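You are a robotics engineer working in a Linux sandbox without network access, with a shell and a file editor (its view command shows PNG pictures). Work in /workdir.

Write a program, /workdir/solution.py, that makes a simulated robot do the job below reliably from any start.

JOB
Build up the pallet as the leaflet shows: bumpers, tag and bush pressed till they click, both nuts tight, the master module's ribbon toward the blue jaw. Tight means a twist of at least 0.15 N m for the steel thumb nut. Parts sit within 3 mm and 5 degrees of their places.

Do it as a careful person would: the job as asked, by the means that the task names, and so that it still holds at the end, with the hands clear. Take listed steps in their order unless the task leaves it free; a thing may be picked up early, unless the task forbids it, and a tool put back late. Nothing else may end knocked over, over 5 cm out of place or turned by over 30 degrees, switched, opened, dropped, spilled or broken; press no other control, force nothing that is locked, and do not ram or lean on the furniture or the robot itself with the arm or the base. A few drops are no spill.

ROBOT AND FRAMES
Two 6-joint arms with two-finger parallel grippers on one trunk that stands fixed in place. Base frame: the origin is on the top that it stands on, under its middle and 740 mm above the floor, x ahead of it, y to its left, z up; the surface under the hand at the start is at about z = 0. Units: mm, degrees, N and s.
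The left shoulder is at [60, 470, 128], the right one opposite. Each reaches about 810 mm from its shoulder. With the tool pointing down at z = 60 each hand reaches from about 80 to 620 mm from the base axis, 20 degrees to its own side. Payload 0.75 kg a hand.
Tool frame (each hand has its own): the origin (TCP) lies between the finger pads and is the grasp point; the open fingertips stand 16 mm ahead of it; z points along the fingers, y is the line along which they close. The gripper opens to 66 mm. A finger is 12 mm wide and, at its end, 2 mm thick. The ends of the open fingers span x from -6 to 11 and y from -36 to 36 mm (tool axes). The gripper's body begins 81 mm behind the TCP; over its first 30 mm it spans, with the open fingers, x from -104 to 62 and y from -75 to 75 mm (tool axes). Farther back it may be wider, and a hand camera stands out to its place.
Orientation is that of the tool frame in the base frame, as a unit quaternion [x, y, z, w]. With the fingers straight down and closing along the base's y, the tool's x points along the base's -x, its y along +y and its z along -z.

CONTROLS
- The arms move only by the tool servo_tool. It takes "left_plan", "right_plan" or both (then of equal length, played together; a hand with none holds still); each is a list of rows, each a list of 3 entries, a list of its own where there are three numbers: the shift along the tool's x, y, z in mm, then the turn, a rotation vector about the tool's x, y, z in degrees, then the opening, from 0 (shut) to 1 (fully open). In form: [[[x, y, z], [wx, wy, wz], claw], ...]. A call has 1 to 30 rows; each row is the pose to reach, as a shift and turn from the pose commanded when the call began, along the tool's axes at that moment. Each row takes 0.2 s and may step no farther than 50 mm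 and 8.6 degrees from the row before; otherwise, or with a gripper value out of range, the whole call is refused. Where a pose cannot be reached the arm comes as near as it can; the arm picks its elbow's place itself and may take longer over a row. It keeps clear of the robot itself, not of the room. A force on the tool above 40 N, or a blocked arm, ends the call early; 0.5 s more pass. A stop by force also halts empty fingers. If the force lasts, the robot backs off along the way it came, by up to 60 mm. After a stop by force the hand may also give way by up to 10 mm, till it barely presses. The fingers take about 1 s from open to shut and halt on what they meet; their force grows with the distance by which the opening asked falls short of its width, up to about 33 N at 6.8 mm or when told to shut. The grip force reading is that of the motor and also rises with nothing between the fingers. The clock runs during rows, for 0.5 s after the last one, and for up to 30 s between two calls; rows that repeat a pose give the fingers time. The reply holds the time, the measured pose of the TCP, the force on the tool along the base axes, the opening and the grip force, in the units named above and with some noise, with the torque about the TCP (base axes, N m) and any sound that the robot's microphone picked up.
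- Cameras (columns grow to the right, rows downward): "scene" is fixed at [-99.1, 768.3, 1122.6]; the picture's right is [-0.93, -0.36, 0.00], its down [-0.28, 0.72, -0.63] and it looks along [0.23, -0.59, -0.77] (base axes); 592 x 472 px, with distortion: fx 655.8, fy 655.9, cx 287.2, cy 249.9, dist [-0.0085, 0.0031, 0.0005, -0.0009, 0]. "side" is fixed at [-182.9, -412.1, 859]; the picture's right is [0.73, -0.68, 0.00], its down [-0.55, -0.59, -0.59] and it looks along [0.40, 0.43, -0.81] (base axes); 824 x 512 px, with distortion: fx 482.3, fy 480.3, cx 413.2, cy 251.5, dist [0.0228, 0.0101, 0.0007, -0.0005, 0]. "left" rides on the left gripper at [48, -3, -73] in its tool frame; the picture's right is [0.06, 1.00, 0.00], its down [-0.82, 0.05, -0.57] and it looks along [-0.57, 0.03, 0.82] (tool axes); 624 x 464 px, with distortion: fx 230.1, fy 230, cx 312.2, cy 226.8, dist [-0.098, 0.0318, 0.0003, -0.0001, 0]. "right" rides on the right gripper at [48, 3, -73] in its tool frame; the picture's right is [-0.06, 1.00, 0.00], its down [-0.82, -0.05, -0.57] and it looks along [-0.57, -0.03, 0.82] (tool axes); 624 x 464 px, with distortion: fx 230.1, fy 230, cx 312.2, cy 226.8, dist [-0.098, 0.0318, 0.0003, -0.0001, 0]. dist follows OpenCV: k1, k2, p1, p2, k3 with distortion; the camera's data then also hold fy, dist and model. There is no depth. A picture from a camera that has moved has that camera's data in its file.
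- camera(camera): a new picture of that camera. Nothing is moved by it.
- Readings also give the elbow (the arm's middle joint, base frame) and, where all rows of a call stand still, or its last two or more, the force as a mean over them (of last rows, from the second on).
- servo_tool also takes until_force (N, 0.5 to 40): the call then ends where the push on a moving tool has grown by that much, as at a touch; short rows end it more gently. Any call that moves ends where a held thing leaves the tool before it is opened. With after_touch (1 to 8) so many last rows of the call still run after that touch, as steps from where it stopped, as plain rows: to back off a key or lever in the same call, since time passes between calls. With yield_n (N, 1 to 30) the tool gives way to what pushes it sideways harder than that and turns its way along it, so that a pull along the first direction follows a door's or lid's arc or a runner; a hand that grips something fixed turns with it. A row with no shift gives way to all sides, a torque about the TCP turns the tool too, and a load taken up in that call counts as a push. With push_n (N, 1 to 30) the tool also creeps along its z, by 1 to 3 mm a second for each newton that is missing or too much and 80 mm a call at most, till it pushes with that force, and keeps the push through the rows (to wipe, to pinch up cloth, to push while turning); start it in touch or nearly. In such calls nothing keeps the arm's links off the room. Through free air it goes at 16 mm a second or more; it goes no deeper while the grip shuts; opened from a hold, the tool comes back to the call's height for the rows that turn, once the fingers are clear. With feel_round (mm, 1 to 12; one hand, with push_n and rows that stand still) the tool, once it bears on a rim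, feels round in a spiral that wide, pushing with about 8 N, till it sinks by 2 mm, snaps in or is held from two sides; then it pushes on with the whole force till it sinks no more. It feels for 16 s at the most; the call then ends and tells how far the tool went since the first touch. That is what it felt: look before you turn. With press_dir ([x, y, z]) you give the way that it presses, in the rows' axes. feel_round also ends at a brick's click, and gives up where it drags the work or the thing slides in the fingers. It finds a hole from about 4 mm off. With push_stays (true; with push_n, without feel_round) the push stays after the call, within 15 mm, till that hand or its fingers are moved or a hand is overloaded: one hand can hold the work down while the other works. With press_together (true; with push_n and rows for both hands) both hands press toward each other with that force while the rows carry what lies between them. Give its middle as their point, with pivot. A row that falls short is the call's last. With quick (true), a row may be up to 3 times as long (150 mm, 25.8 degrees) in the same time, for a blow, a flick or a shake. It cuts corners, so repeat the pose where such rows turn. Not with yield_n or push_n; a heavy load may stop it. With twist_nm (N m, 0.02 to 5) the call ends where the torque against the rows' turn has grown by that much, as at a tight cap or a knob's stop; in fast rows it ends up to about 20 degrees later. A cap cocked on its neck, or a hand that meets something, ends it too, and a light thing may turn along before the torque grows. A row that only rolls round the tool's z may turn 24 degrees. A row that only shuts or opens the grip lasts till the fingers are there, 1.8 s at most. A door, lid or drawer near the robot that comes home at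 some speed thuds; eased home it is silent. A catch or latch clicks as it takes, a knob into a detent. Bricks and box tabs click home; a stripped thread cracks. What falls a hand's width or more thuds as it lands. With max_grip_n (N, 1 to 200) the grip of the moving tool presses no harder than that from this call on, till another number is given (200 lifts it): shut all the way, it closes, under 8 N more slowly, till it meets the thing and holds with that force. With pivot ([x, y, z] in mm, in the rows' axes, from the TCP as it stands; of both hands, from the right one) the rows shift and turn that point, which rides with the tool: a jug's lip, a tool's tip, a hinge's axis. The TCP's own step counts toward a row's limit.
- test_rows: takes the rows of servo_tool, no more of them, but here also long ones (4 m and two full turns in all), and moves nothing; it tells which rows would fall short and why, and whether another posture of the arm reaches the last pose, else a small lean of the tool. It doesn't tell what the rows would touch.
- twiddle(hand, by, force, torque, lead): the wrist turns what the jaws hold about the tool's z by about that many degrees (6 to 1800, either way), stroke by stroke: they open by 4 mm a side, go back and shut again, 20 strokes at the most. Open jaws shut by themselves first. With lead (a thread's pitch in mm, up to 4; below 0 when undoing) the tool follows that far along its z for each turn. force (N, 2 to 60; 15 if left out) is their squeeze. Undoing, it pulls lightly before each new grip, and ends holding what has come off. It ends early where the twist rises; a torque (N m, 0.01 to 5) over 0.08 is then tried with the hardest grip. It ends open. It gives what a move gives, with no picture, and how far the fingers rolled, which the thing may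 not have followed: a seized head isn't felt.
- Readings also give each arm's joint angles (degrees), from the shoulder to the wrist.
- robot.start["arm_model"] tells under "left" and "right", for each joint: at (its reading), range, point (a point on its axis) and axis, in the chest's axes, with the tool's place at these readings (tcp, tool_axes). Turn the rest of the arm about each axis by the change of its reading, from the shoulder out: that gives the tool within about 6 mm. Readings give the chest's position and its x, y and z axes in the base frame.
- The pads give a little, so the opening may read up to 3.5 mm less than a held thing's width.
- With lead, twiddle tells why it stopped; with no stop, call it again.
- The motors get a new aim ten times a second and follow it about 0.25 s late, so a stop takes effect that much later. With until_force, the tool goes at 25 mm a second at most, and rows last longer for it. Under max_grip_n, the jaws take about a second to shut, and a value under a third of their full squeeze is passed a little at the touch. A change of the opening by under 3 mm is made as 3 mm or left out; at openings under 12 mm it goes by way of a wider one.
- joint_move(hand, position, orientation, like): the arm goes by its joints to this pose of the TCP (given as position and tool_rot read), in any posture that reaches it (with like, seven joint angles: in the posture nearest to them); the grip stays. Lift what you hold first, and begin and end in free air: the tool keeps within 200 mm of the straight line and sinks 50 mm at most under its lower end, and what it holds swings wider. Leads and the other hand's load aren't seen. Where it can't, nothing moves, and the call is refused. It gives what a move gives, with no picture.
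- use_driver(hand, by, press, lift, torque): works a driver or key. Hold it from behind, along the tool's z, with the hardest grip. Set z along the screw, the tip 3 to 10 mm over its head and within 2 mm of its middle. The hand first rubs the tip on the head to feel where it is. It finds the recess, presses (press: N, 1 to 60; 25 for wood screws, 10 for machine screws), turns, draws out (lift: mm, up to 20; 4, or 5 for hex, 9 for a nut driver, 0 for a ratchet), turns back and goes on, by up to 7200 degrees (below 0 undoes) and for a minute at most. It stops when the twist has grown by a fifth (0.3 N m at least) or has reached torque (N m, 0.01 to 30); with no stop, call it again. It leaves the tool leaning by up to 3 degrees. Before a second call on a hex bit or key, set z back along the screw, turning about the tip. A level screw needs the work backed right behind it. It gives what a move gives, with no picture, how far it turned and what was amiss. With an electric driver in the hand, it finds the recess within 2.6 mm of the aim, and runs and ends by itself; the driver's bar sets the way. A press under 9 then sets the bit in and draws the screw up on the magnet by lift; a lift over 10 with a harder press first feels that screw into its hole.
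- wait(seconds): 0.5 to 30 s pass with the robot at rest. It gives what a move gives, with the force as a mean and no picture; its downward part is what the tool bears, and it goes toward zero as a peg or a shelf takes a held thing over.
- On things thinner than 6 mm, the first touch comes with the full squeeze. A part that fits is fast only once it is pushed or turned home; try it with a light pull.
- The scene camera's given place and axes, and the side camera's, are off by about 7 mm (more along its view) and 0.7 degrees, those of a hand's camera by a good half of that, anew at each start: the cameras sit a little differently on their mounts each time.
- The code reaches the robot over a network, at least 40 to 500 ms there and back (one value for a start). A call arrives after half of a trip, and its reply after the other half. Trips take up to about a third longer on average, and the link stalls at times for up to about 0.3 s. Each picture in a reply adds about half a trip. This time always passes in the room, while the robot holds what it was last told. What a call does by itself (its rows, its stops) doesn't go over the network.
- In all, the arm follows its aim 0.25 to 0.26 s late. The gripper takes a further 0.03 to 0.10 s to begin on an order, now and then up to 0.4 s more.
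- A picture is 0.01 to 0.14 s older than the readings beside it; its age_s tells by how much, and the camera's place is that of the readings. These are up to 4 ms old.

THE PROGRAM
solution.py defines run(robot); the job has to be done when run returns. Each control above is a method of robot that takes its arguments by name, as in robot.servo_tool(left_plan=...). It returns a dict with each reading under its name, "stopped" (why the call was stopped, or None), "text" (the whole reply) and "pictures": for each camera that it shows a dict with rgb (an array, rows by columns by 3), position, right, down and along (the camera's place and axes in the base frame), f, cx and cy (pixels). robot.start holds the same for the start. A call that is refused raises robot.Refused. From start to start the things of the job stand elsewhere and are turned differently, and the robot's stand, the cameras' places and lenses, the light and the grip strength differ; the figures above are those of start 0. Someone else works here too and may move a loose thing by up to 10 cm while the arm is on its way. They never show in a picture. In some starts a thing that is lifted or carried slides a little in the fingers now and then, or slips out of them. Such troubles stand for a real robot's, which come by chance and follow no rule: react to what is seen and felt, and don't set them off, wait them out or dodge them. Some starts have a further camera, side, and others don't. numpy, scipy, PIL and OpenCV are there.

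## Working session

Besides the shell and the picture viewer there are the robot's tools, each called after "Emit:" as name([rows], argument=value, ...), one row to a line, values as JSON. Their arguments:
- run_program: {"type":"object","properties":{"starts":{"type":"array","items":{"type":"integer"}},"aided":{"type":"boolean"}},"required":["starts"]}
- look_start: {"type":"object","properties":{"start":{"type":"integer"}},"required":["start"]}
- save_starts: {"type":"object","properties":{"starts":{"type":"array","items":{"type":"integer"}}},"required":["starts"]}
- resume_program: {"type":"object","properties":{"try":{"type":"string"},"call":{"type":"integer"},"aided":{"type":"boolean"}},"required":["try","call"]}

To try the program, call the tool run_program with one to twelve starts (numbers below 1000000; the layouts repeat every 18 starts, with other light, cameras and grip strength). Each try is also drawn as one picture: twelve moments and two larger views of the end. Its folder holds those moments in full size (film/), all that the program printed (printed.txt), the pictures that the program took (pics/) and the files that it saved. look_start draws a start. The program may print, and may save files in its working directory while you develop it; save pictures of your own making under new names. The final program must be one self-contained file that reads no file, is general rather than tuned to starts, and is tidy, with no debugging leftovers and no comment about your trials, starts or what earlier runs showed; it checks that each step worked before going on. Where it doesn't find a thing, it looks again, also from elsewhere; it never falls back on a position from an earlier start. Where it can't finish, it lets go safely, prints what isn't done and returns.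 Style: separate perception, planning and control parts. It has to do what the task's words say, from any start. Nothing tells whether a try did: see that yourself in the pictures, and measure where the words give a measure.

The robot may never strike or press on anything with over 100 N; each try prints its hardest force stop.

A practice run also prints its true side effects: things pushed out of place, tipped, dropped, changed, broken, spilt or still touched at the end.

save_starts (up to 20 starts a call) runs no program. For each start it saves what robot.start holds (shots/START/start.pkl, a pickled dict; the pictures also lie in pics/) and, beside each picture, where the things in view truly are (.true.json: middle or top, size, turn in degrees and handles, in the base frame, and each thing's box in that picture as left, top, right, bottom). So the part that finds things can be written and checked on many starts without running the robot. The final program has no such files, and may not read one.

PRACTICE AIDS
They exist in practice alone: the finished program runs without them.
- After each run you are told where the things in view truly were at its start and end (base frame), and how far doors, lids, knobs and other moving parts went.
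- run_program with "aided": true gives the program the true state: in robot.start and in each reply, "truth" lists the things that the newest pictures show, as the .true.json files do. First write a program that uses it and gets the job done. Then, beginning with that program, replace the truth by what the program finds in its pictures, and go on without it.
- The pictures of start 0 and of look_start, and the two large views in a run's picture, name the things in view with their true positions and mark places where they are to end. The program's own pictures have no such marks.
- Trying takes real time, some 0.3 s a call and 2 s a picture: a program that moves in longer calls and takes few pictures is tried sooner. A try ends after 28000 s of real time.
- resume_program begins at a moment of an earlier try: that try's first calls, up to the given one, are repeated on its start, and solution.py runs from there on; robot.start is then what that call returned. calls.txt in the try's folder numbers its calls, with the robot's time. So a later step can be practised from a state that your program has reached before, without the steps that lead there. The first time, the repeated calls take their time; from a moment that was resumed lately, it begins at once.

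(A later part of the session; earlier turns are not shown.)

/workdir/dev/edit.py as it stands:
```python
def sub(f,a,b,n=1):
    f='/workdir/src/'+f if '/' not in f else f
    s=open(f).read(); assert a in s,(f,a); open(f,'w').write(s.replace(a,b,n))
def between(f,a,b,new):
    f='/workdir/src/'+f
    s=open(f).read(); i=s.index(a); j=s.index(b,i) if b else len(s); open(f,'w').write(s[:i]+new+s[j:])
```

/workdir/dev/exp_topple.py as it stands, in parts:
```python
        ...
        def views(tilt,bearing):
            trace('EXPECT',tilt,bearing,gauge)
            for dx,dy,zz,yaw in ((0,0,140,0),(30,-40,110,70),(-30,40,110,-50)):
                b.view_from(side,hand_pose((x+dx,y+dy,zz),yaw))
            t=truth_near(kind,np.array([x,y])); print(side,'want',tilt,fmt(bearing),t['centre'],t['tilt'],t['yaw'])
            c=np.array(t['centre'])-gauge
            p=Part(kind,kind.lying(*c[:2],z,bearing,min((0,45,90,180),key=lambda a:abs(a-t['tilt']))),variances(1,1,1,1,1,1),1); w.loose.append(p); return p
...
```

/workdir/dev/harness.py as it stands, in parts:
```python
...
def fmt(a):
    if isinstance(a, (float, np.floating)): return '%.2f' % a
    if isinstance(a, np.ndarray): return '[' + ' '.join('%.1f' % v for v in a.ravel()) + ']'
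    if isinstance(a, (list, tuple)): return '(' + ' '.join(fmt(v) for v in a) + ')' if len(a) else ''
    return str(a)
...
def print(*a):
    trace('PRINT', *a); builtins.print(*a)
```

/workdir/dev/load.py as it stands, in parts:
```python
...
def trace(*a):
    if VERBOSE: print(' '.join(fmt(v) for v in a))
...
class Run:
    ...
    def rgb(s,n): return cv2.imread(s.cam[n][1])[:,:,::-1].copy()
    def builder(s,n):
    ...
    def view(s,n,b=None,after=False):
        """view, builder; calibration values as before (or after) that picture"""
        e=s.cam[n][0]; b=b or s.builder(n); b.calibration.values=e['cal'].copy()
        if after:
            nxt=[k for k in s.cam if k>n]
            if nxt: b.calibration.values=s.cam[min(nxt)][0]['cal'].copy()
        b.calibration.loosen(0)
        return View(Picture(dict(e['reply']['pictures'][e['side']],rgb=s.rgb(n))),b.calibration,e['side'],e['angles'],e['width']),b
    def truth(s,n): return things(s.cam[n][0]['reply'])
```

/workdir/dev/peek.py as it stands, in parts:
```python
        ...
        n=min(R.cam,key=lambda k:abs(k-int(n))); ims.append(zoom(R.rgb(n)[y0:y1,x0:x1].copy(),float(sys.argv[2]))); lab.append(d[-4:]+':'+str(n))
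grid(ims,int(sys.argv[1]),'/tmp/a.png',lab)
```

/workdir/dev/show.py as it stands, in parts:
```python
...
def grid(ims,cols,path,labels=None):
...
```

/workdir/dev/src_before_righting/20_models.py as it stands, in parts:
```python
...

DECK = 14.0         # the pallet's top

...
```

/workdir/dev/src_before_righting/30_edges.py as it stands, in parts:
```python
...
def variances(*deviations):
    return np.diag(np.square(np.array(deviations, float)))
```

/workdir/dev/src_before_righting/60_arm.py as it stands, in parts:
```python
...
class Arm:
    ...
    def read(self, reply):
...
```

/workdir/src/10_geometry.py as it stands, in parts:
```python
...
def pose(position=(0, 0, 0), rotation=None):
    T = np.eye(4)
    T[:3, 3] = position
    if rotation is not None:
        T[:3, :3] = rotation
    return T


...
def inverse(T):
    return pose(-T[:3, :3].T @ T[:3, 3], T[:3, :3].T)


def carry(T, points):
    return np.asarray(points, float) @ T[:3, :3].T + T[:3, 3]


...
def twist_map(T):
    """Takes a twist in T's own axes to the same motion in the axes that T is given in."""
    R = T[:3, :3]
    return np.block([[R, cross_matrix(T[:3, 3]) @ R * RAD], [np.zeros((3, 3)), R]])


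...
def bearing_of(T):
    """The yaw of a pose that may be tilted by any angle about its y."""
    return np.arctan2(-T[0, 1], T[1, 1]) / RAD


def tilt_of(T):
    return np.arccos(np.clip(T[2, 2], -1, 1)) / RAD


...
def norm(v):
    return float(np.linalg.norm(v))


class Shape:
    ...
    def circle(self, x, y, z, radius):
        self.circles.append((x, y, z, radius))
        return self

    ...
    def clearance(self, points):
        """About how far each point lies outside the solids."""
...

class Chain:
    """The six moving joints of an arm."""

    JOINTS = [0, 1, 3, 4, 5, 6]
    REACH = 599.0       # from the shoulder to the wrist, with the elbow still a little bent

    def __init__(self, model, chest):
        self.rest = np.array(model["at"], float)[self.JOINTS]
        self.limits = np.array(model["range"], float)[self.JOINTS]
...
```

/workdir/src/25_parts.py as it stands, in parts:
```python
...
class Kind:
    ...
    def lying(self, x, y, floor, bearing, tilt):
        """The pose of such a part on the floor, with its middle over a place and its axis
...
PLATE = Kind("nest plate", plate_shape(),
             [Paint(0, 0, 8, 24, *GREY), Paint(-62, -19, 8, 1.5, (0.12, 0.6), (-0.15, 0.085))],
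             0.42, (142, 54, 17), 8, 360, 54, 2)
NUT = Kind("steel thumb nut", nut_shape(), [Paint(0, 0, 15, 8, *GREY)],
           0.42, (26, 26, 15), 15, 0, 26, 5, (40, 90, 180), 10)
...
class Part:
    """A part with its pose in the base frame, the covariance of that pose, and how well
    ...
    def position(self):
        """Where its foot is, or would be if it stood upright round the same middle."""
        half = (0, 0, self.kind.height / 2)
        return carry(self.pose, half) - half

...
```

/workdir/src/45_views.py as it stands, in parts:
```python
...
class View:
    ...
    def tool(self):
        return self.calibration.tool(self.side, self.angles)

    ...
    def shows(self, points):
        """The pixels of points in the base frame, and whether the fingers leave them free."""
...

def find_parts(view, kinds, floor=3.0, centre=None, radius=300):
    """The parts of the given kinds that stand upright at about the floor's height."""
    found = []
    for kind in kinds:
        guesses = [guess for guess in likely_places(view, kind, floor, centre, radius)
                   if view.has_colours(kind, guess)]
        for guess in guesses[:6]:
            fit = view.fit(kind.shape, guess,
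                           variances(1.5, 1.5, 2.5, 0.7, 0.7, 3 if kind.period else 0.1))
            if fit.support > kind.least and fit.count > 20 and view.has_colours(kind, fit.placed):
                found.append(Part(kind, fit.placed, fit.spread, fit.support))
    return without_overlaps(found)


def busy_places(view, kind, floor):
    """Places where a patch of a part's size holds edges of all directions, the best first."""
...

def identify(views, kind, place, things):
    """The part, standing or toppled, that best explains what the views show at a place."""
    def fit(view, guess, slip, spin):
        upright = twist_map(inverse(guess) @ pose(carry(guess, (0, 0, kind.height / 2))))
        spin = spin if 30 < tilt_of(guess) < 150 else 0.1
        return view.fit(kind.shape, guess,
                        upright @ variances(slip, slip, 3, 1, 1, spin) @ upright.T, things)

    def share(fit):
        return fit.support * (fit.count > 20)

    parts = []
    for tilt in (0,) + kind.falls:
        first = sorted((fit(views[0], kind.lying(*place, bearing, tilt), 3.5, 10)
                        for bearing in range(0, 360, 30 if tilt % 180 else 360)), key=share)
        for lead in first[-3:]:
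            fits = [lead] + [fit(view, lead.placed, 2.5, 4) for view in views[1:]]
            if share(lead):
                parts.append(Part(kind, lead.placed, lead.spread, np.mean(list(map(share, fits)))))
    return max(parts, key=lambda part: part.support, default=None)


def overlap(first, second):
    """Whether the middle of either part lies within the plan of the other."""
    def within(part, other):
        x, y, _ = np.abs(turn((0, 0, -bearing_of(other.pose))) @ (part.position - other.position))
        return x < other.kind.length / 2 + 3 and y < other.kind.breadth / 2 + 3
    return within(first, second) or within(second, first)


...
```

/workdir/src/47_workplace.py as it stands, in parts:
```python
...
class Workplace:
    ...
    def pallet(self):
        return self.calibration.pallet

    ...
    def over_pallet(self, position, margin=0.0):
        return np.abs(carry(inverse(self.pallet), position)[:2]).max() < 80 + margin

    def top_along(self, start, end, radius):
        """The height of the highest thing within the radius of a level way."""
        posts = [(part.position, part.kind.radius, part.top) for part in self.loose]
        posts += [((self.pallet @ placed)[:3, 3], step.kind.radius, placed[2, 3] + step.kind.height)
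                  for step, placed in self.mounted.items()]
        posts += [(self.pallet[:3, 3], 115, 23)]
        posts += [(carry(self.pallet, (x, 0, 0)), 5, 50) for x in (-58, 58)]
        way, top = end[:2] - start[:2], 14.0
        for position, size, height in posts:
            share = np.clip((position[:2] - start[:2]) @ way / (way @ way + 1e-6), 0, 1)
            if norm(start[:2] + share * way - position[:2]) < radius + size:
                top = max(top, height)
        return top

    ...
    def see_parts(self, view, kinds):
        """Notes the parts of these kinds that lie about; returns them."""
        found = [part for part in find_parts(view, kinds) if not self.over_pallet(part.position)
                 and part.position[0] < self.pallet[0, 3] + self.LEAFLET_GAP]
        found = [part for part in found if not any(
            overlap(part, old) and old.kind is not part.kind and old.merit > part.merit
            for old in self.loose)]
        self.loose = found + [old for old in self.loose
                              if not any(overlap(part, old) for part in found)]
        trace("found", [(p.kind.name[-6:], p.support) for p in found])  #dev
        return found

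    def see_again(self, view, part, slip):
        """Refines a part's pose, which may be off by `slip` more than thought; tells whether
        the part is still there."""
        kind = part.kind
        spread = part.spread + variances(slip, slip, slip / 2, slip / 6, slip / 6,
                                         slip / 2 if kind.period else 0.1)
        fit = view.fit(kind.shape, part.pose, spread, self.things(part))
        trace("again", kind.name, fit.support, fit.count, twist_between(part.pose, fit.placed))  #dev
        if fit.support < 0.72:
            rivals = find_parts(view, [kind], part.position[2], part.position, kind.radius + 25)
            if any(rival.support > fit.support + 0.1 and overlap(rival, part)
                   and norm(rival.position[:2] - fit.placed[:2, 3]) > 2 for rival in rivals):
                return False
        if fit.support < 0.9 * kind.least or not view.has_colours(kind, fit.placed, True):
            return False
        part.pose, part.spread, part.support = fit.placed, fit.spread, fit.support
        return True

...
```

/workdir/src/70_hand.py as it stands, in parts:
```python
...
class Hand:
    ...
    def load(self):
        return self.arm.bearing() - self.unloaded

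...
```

```bash
cd /workdir; python3 - <<'E'
exec(open('dev/edit.py').read())
between('45_views.py','def identify(','def overlap(','''def identify(views, kind, place, things):
    """The part, standing or toppled, that explains most edges at a place; or None."""
    def fit(view, guess, slip, spin):
        level = twist_map(inverse(guess) @ pose(carry(guess, (0, 0, kind.height / 2))))
        spin = spin if 30 < tilt_of(guess) < 150 else 0.1
        return view.fit(kind.shape, guess,
                        level @ variances(slip, slip, 3, 1, 1, spin) @ level.T, things)

    def score(*fits):
        return sum(fit.count * (fit.support - 0.3) for fit in fits)

    def leads(slip):
        fits = [fit(views[0], kind.lying(*place, bearing, tilt), slip, 10)
                for tilt in (0,) + kind.falls
                for bearing in range(0, 360, 30 if tilt % 180 else 360)]
        return sorted(fits, key=score, reverse=True)

    rough = leads(4.5)[0]
    if rough.support < 0.42:
        return None
    place = (*carry(rough.placed, (0, 0, kind.height / 2))[:2], place[2])
    best = max(([lead] + [fit(view, lead.placed, 2.5, 4) for view in views[1:]]
                for lead in leads(2.5)[:10]), key=lambda fits: score(*fits))
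    support = float(np.mean([fit.support * (fit.count > 30) for fit in best]))
    return Part(kind, best[0].placed, best[0].spread, support) if support > 0.48 else None


''')
sub('47_workplace.py','''    def see_again(self, view, part, slip):''','''    def floor_at(self, place):
        """The height of what a part that has fallen at this place would lie on."""
        if not self.over_pallet(place):
            return TRAY
        for step, placed in self.mounted.items():
            x, y, _ = np.abs(carry(inverse(self.pallet @ placed), place))
            if step.kind is PLATE and x < PLATE.length / 2 and y < PLATE.breadth / 2:
                return placed[2, 3] + PLATE.face
        return DECK

    def suspects(self, view, kind):
        """Places where the view shows what may be a part of this kind that isn't known yet."""
        things = self.things()
        for floor in (TRAY, DECK, 42.0):
            places = [place for place in busy_places(view, kind, floor)
                      if self.floor_at(place) == floor and self.within_work(place)
                      and clearance([place + (0, 0, kind.height / 2)], things[1:]) > 4]
            for place in places[:6]:
                part = identify([view], kind, place, things)
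                if part:
                    yield np.r_[part.position[:2], floor]

    def see_again(self, view, part, slip):''')
sub('47_workplace.py','''                 and part.position[0] < self.pallet[0, 3] + self.LEAFLET_GAP]''','''                 and self.within_work(part.position)]''')
sub('47_workplace.py','''    def top_along(''','''    def within_work(self, position):
        return position[0] < self.pallet[0, 3] + self.LEAFLET_GAP

    def top_along(''')
sub('20_models.py','''DECK = 14.0 ''','''TRAY = 3.0          # between the table's top and the floor of a tray
DECK = 14.0 ''')
sub('45_views.py','floor=3.0','floor=TRAY')
sub('10_geometry.py','''class Chain:''','''def clearance(points, things):
    """About how far the nearest point lies outside the given (shape, pose) pairs."""
    points = np.asarray(points, float)
    return min([shape.clearance(carry(inverse(placed), points)).min() for shape, placed in things
                if norm(placed[:2, 3] - points[0, :2]) < 320] + [99.0])


class Chain:''')
E
cat > /tmp/a.py <<'E'
exec(open('/workdir/dev/load.py').read())
for d,lo,hi in (('026_start20',519,580),('024_start14',636,690)):
  R=Run(d); b=R.builder(lo+3)
  for k in R.cam:
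    if lo<k<hi:
        v,b=R.view(k,b); w=b.workplace
        T=[t for t in R.truth(k) if t['name']==NUT.name and t['tilt']>10]; t0=time.time()
        S=list(w.suspects(v,NUT)); out=[]
        for s in S:
            p=identify([v],NUT,s,w.things()); out.append(fmt(s)+(' %.2f t%d'%(p.support,tilt_of(p.pose)) if p else ' -'))
        print(d,k,fmt(v.tool[:3,3]),[(t['centre'],t['tilt']) for t in T],out,'%.0fs'%(time.time()-t0))
E
python3 /tmp/a.py
```

```text
Still running in the background as job /tmp/bash_jobs.1000/470ece8aac3f (pid 7272).
```

```bash
cat /tmp/bash_jobs.1000/470ece8aac3f/stdout /tmp/bash_jobs.1000/470ece8aac3f/stderr; top -bn1 | head -15
```

```text
top - 11:31:39 up  6:03,  0 users,  load average: 2.81, 2.62, 1.84
Tasks: 82 total, 2 running, 80 sleep, 0 d-sleep, 0 stopped, 0 zombie
%Cpu(s): 97.7 us,  2.3 sy,  0.0 ni,  0.0 id,  0.0 wa,  0.0 hi,  0.0 si,  0.0 st 
MiB Mem :   3984.7 total,   3416.3 free,    430.5 used,    374.8 buff/cache     
MiB Swap:      0.0 total,      0.0 free,      0.0 used.   3554.3 avail Mem 

  PID USER      PR  NI    VIRT    RES    SHR S  %CPU  %MEM     TIME+ COMMAND
 7276 agent     20   0  602740 146276  50380 R 193.6   3.6  19:09.92 python3.13
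    1 root      10 -10   66868  14200  10036 S   0.0   0.3   2:18.73 process_a+
    2 root      20   0       0      0      0 S   0.0   0.0   0:00.00 kthreadd
    3 root      20   0       0      0      0 S   0.0   0.0   0:00.00 pool_work+
    4 root       0 -20       0      0      0 I   0.0   0.0   0:00.00 kworker/R+
    5 root       0 -20       0      0      0 I   0.0   0.0   0:00.00 kworker/R+
    6 root       0 -20       0      0      0 I   0.0   0.0   0:00.00 kworker/R+
    7 root       0 -20       0      0      0 I   0.0   0.0   0:00.00 kworker/R+
```

```bash
cd /workdir; kill -- -$(cat /tmp/bash_jobs.1000/470ece8aac3f/pid); cat > /tmp/a.py <<'E'
exec(open('/workdir/dev/load.py').read())
ims=[]
for d,lo,hi in (('026_start20',519,540),('024_start14',636,646)):
  R=Run(d); b=R.builder(lo+3)
  for k in R.cam:
    if lo<k<hi:
        v,b=R.view(k,b); w=b.workplace; things_=w.things()
        T=[t for t in R.truth(k) if t['name']==NUT.name and t['tilt']>10]; t0=time.time(); im=R.rgb(k); n=[]
        for floor in (TRAY,DECK,42.):
            places = [place for place in busy_places(v, NUT, floor) if w.floor_at(place) == floor and w.within_work(place) and clearance([place + (0, 0, 7.5)], things_[1:]) > 4]
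            n.append(len(places))
            for i,p in enumerate(places[:6]):
                px=v.shows(np.array([p+(0,0,7.5)]))[0][0].astype(int); cv2.circle(im,tuple(px),14,(255,0,0) if floor==3 else (0,255,0),1); cv2.putText(im,str(i),tuple(px+12),0,.5,(255,0,255))
        print(d,k,fmt(v.tool[:3,3]),[(t['centre'],t['tilt']) for t in T],n,'%.1fs'%(time.time()-t0),flush=True); ims.append(im)
grid(ims[:9],3,'/tmp/a.png',[str(i) for i in range(9)])
E
timeout 300 python3 /tmp/a.py
```

```text
026_start20 521 [325.3 -27.2 139.1] [([356.0, 1.0, 13.0], 90)] [3, 1, 0] 0.1s
026_start20 524 [177.9 302.4 148.2] [([356.0, 1.0, 13.0], 90)] [8, 0, 0] 0.1s
026_start20 526 [320.0 298.9 152.0] [([356.0, 1.0, 13.0], 90)] [4, 0, 0] 0.1s
026_start20 528 [176.0 147.1 151.1] [([356.0, 1.0, 13.0], 90)] [5, 1, 0] 0.1s
026_start20 530 [322.3 149.6 149.1] [([356.0, 1.0, 13.0], 90)] [2, 1, 0] 0.1s
026_start20 532 [179.6 453.0 147.4] [([356.0, 1.0, 13.0], 90)] [8, 0, 0] 0.1s
026_start20 534 [322.1 448.6 150.2] [([356.0, 1.0, 13.0], 90)] [3, 0, 0] 0.1s
026_start20 536 [165.3 0.5 152.8] [([356.0, 1.0, 13.0], 90)] [4, 2, 1] 0.1s
026_start20 538 [317.0 0.6 149.2] [([356.0, 1.0, 13.0], 90)] [3, 2, 0] 0.1s
024_start14 640 [280.7 48.0 105.2] [([280.0, 54.0, 53.0], 45)] [2, 2, 3] 0.1s
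024_start14 642 [281.5 45.9 150.7] [([280.0, 54.0, 53.0], 45)] [7, 2, 3] 0.1s
024_start14 645 [180.3 297.6 149.7] [([280.0, 54.0, 53.0], 45)] [22, 1, 0] 0.1s
```

View /tmp/a.png

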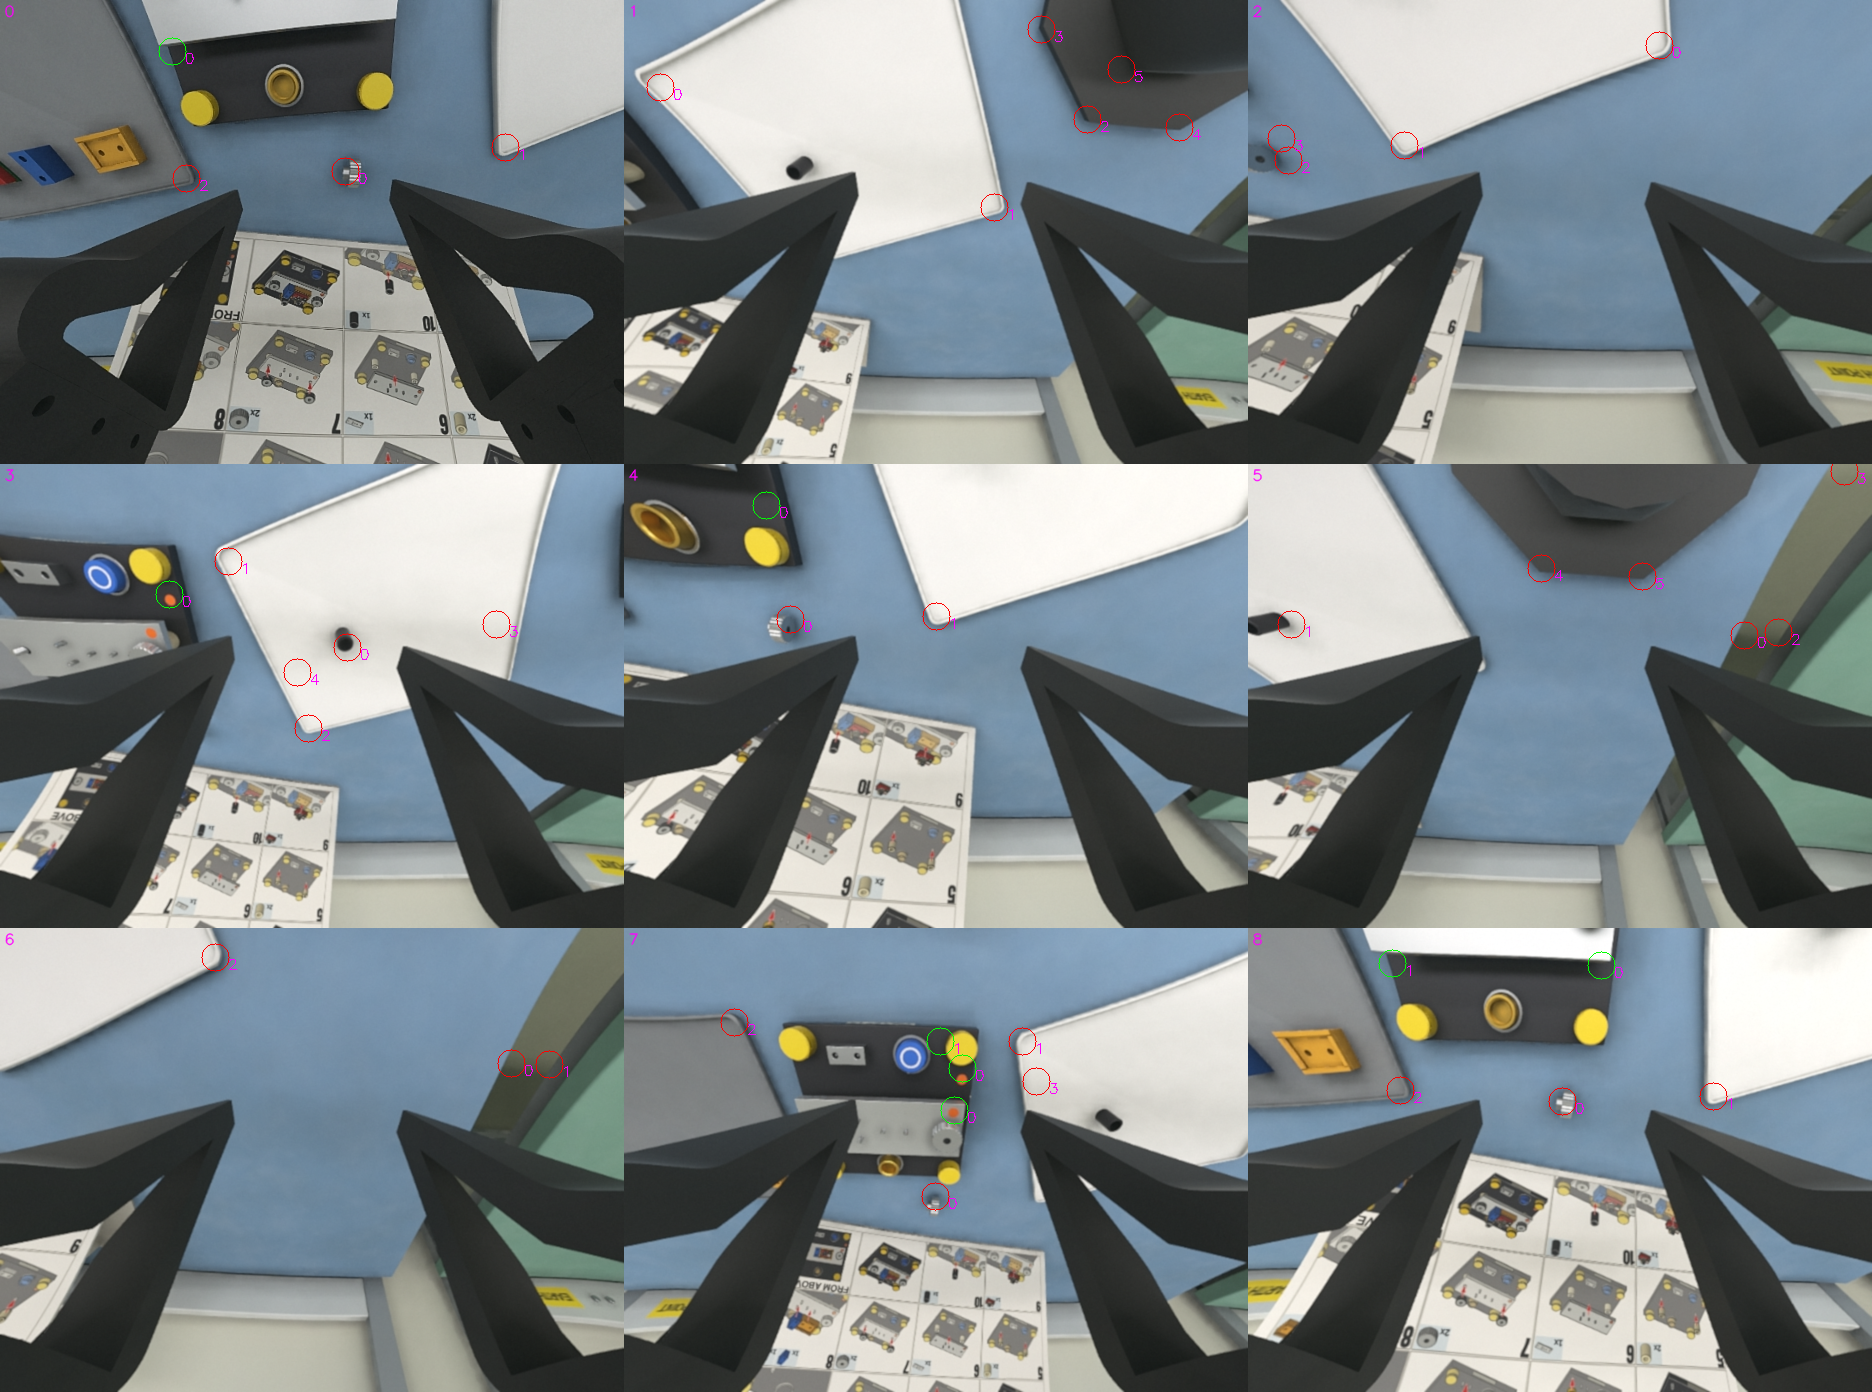

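```bash
cd /workdir; python3 - <<'E'
exec(open('dev/edit.py').read())
between('47_workplace.py','    def suspects(','    def see_again(','''    def suspects(self, view, kind):
        """Places where the view shows what may be a part of this kind that isn't known yet."""
        known = self.things()[1:]
        for floor in (TRAY, DECK, 42.0):
            places = [place for place in busy_places(view, kind, floor)
                      if self.floor_at(place) == floor and self.within_work(place)
                      and clearance([place + (0, 0, kind.height / 2)], known) > 4]
            for place in places[:3]:
                part = self.identify([view], kind, place)
                if part:
                    yield np.r_[part.position[:2], floor]

    def identify(self, views, kind, place):
        near = [thing for thing in self.things() if clearance([place], [thing]) < 35]
        return identify(views, kind, place, near)

''')
E
cat > /tmp/a.py <<'E'
exec(open('/workdir/dev/load.py').read())
for d,lo,hi in (('026_start20',519,550),('024_start14',636,660)):
  R=Run(d); b=R.builder(lo+3)
  for k in R.cam:
    if lo<k<hi:
        v,b=R.view(k,b); w=b.workplace
        T=[t for t in R.truth(k) if t['name']==NUT.name and t['tilt']>10]; t0=time.time()
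        S=list(w.suspects(v,NUT)); out=[]; dt=time.time()-t0
        for s in S:
            p=w.identify([v],NUT,s); out.append(fmt(s)+(' %.2f t%d'%(p.support,tilt_of(p.pose)) if p else ' -'))
        print(d,k,fmt(v.tool[:3,3]),[(t['centre'],t['tilt']) for t in T],out,'%.0fs'%dt,flush=True)
E
OMP_NUM_THREADS=1 OPENBLAS_NUM_THREADS=1 timeout 500 python3 /tmp/a.py
```

```text
026_start20 521 [325.3 -27.2 139.1] [([356.0, 1.0, 13.0], 90)] ['[363.1 6.1 3.0] 0.53 t88'] 4s
026_start20 524 [177.9 302.4 148.2] [([356.0, 1.0, 13.0], 90)] ['[166.5 88.2 3.0] 0.56 t42'] 4s
026_start20 526 [320.0 298.9 152.0] [([356.0, 1.0, 13.0], 90)] ['[273.9 359.2 3.0] 0.50 t93'] 4s
026_start20 528 [176.0 147.1 151.1] [([356.0, 1.0, 13.0], 90)] ['[133.4 84.3 3.0] 0.51 t93'] 4s
026_start20 530 [322.3 149.6 149.1] [([356.0, 1.0, 13.0], 90)] ['[357.1 6.5 3.0] 0.55 t89'] 4s
026_start20 532 [179.6 453.0 147.4] [([356.0, 1.0, 13.0], 90)] ['[213.2 185.5 3.0] -', '[187.0 656.7 3.0] 0.54 t41'] 3s
026_start20 534 [322.1 448.6 150.2] [([356.0, 1.0, 13.0], 90)] ['[310.8 669.6 3.0] 0.53 t40'] 3s
026_start20 536 [165.3 0.5 152.8] [([356.0, 1.0, 13.0], 90)] ['[351.3 4.9 3.0] 0.66 t89', '[153.7 -181.7 3.0] 0.56 t91', '[155.2 22.8 14.0] 0.52 t39', '[168.1 -22.2 14.0] 0.54 t39'] 7s
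026_start20 538 [317.0 0.6 149.2] [([356.0, 1.0, 13.0], 90)] ['[360.6 5.2 3.0] 0.61 t88'] 4s
026_start20 541 [181.2 -150.8 149.1] [([356.0, 1.0, 13.0], 90)] ['[214.2 -125.1 42.0] 0.54 t93'] 5s
026_start20 543 [322.8 -152.9 150.8] [([356.0, 1.0, 13.0], 90)] ['[359.9 6.3 3.0] 0.65 t89', '[341.6 -376.2 3.0] 0.66 t40'] 4s
026_start20 545 [181.8 -296.6 147.1] [([356.0, 1.0, 13.0], 90)] ['[359.9 -284.1 3.0] 0.73 t40', '[154.6 -87.4 14.0] 0.52 t92'] 4s
026_start20 547 [317.4 -299.0 152.3] [([356.0, 1.0, 13.0], 90)] [] 3s
026_start20 549 [179.9 -453.2 151.6] [([356.0, 1.0, 13.0], 90)] ['[375.2 -381.4 3.0] -'] 3s
024_start14 640 [280.7 48.0 105.2] [([280.0, 54.0, 53.0], 45)] ['[283.6 53.9 42.0] 0.57 t41', '[283.5 54.1 42.0] 0.56 t41', '[283.6 53.8 42.0] 0.57 t41'] 10s
024_start14 642 [281.5 45.9 150.7] [([280.0, 54.0, 53.0], 45)] ['[258.5 45.1 42.0] 0.49 t94', '[284.8 52.4 42.0] 0.55 t41', '[284.8 52.4 42.0] 0.55 t41'] 9s
024_start14 645 [180.3 297.6 149.7] [([280.0, 54.0, 53.0], 45)] ['[264.4 334.8 3.0] 0.51 t90', '[266.3 335.5 3.0] 0.50 t90', '[184.3 487.9 3.0] 0.54 t92', '[210.8 142.2 14.0] 0.55 t40'] 5s
024_start14 647 [322.7 299.7 148.7] [([280.0, 54.0, 53.0], 45)] [] 2s
024_start14 649 [179.7 152.5 152.7] [([280.0, 54.0, 53.0], 45)] ['[159.1 283.6 3.0] 0.58 t90', '[215.2 128.1 14.0] 0.61 t39'] 7s
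024_start14 651 [319.2 152.0 148.9] [([280.0, 54.0, 53.0], 45)] ['[264.1 340.6 3.0] 0.67 t89', '[283.3 53.8 42.0] 0.66 t40', '[270.1 164.4 42.0] 0.51 t39', '[283.3 53.7 42.0] 0.65 t40'] 10s
024_start14 653 [179.1 447.9 149.2] [([280.0, 54.0, 53.0], 45)] ['[400.7 473.5 3.0] 0.71 t39'] 3s
024_start14 655 [320.6 452.3 150.3] [([280.0, 54.0, 53.0], 45)] ['[265.3 332.1 3.0] 0.59 t89'] 3s
024_start14 657 [186.8 -0.1 147.5] [([280.0, 54.0, 53.0], 45)] ['[347.8 68.6 3.0] 0.63 t41', '[209.6 -34.6 3.0] 0.53 t89', '[340.5 39.4 14.0] 0.65 t0', '[330.6 69.2 14.0] 0.64 t41', '[306.3 63.2 42.0] 0.65 t42'] 9s
024_start14 659 [322.0 1.2 150.7] [([280.0, 54.0, 53.0], 45)] ['[285.4 231.4 3.0] 0.59 t40', '[344.2 234.6 3.0] 0.63 t40', '[283.2 53.3 42.0] 0.53 t42', '[283.2 53.3 42.0] 0.53 t41'] 10s
```

```bash
cd /workdir; python3 - <<'E'
exec(open('dev/edit.py').read())
sub('45_views.py','''    support = float(np.mean([fit.support * (fit.count > 30) for fit in best]))
    return Part(kind, best[0].placed, best[0].spread, support) if support > 0.48 else None
''','''    support = float(np.mean([fit.support for fit in best]))
    trace("identify", np.array(place), tilt_of(best[0].placed), bearing_of(best[0].placed), [f.count for f in best], [f.support for f in best], score(*best) / len(views))  #dev
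    if support < 0.48 or score(*best) < 12 * len(views):
        return None
    return Part(kind, best[0].placed, best[0].spread, support)
''')
sub('47_workplace.py','''                      if self.floor_at(place) == floor and self.within_work(place)
''','''                      if self.floor_at(place) == floor and self.within_work(place)
                      and norm(place[:2] - view.tool[:2, 3]) < 130
''')
E
cat > /tmp/a.py <<'E'
exec(open('/workdir/dev/load.py').read())
VERBOSE=True
for d,lo,hi in (('026_start20',519,585),('024_start14',636,690)):
  R=Run(d); b=R.builder(lo+3)
  for k in R.cam:
    if lo<k<hi:
        v,b=R.view(k,b); w=b.workplace
        if k<lo+5: print([(t['centre'],t['tilt']) for t in R.truth(k) if t['name']==NUT.name and t['tilt']>10])
        S=list(w.suspects(v,NUT)); print(k,fmt(v.tool[:3,3]),len(S),flush=True)
E
OMP_NUM_THREADS=1 OPENBLAS_NUM_THREADS=1 timeout 500 python3 /tmp/a.py | grep -v "] 0$"
```

```text
[([356.0, 1.0, 13.0], 90)]
identify [362.5 5.9 3.0] 88.48 82.89 (73) (0.54) 17.24
521 [325.3 -27.2 139.1] 1
identify [237.2 372.2 3.0] 86.83 110.64 (66) (0.47) 11.41
identify [273.9 359.3 3.0] 93.27 -157.08 (76) (0.50) 15.57
526 [320.0 298.9 152.0] 1
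identify [134.1 82.7 3.0] 93.27 22.31 (76) (0.51) 16.10
528 [176.0 147.1 151.1] 1
identify [116.8 465.5 3.0] 93.17 -0.27 (81) (0.53) 18.36
532 [179.6 453.0 147.4] 1
identify [155.2 22.8 14.0] 39.68 -66.17 (43) (0.51) 8.98
identify [167.0 -19.8 14.0] 40.01 159.51 (62) (0.62) 19.64
536 [165.3 0.5 152.8] 1
identify [359.2 5.3 3.0] 88.38 84.41 (76) (0.61) 23.71
538 [317.0 0.6 149.2] 1
identify [154.0 -187.2 3.0] 92.18 -173.86 (77) (0.50) 15.14
identify [211.4 -124.9 42.0] 93.81 -90.61 (88) (0.54) 21.07
541 [181.2 -150.8 149.1] 2
identify [344.8 -153.1 3.0] 89.47 -85.78 (73) (0.48) 13.08
identify [300.4 29.0 3.0] 90.69 -2.26 (14) (0.83) 7.35
identify [152.4 -7.2 14.0] 93.60 -178.84 (109) (0.58) 30.18
566 [172.3 0.9 113.5] 1
identify [359.6 5.2 3.0] 89.21 84.11 (88) (0.44) 12.58
identify [292.2 -107.8 14.0] 1.88 0.00 (31) (0.64) 10.50
identify [154.2 -188.3 3.0] 92.92 -173.25 (95) (0.53) 21.39
identify [162.0 -161.5 3.0] 89.03 -83.44 (95) (0.53) 21.53
571 [179.9 -149.2 109.9] 2
identify [341.0 -141.0 3.0] 92.65 -83.53 (88) (0.51) 18.41
identify [248.5 -64.5 42.0] 96.55 0.70 (90) (0.48) 16.60
573 [319.8 -146.7 109.6] 2
[([280.0, 54.0, 53.0], 45)]
identify [283.6 53.9 42.0] 41.30 47.83 (99) (0.58) 27.26
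identify [283.5 54.3 42.0] 40.96 44.02 (99) (0.54) 23.45
identify [283.6 53.6 42.0] 41.26 49.04 (99) (0.57) 27.22
640 [280.7 48.0 105.2] 3
identify [258.7 44.8 42.0] 94.18 -178.59 (96) (0.49) 18.08
identify [284.6 52.1 42.0] 41.12 53.16 (79) (0.55) 19.64
identify [284.8 52.4 42.0] 41.17 52.96 (79) (0.55) 20.05
642 [281.5 45.9 150.7] 3
identify [263.9 334.6 3.0] 89.89 110.91 (55) (0.48) 10.10
identify [267.8 336.1 3.0] 90.09 111.28 (48) (0.55) 11.83
identify [158.9 289.0 3.0] 92.97 173.50 (78) (0.46) 12.45
identify [159.0 282.6 3.0] 90.14 173.28 (64) (0.58) 17.67
identify [215.7 128.8 14.0] 89.91 -168.68 (62) (0.60) 18.64
identify [307.3 166.3 42.0] 39.61 151.09 (44) (0.46) 7.26
649 [179.7 152.5 152.7] 2
identify [344.7 41.4 14.0] 39.77 123.31 (50) (0.47) 8.57
identify [283.3 54.0 42.0] 40.94 51.69 (67) (0.66) 24.14
identify [270.9 165.3 42.0] 39.43 -30.39 (64) (0.50) 12.72
identify [283.4 53.2 42.0] 40.93 51.73 (67) (0.65) 23.72
651 [319.2 152.0 148.9] 3
identify [209.2 -34.4 3.0] 89.62 -120.36 (75) (0.52) 16.83
identify [230.2 -47.0 3.0] 89.73 -121.09 (72) (0.48) 13.20
identify [267.9 30.0 3.0] 92.31 -89.29 (40) (0.57) 10.68
identify [303.8 62.1 42.0] 42.25 1.07 (65) (0.66) 23.52
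657 [186.8 -0.1 147.5] 3
identify [283.2 53.0 42.0] 41.87 52.61 (83) (0.53) 18.86
identify [283.2 53.4 42.0] 41.93 52.27 (83) (0.52) 18.24
659 [322.0 1.2 150.7] 2
identify [188.6 -54.9 3.0] 90.47 -28.84 (68) (0.45) 10.09
identify [433.6 -65.1 3.0] 40.37 -51.94 (43) (0.45) 6.66
identify [237.0 -289.3 3.0] 90.19 -9.91 (28) (0.62) 8.87
identify [240.2 -339.9 3.0] 91.23 -120.34 (64) (0.53) 14.54
666 [178.5 -296.5 153.8] 1
identify [271.6 -342.8 3.0] 92.71 149.34 (77) (0.51) 16.12
668 [321.3 -301.0 147.8] 1
identify [263.0 334.2 3.0] 90.12 120.29 (64) (0.53) 14.40
identify [159.4 290.8 3.0] 93.18 172.95 (97) (0.52) 21.50
identify [269.0 337.6 3.0] 90.14 118.74 (58) (0.57) 15.51
675 [178.2 297.4 108.5] 3
identify [159.5 280.6 3.0] 89.63 -10.96 (20) (0.73) 8.56
identify [215.1 129.5 14.0] 40.06 -176.93 (68) (0.60) 20.55
679 [181.0 146.9 109.2] 1
identify [353.8 251.3 3.0] 40.06 -25.23 (36) (0.48) 6.56
identify [458.0 129.9 3.0] 41.06 -15.44 (66) (0.55) 16.46
681 [319.3 148.7 108.7] 1
identify [119.9 459.1 3.0] 92.61 -0.02 (94) (0.50) 18.54
683 [176.0 449.2 108.3] 1
identify [207.9 -39.0 3.0] 93.22 -120.69 (88) (0.46) 14.23
identify [266.9 79.6 42.0] 40.72 -0.99 (77) (0.57) 20.83
687 [181.2 -2.8 111.1] 1
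identify [283.2 54.0 42.0] 42.43 52.76 (103) (0.49) 19.85
689 [323.2 -0.4 109.6] 1
```

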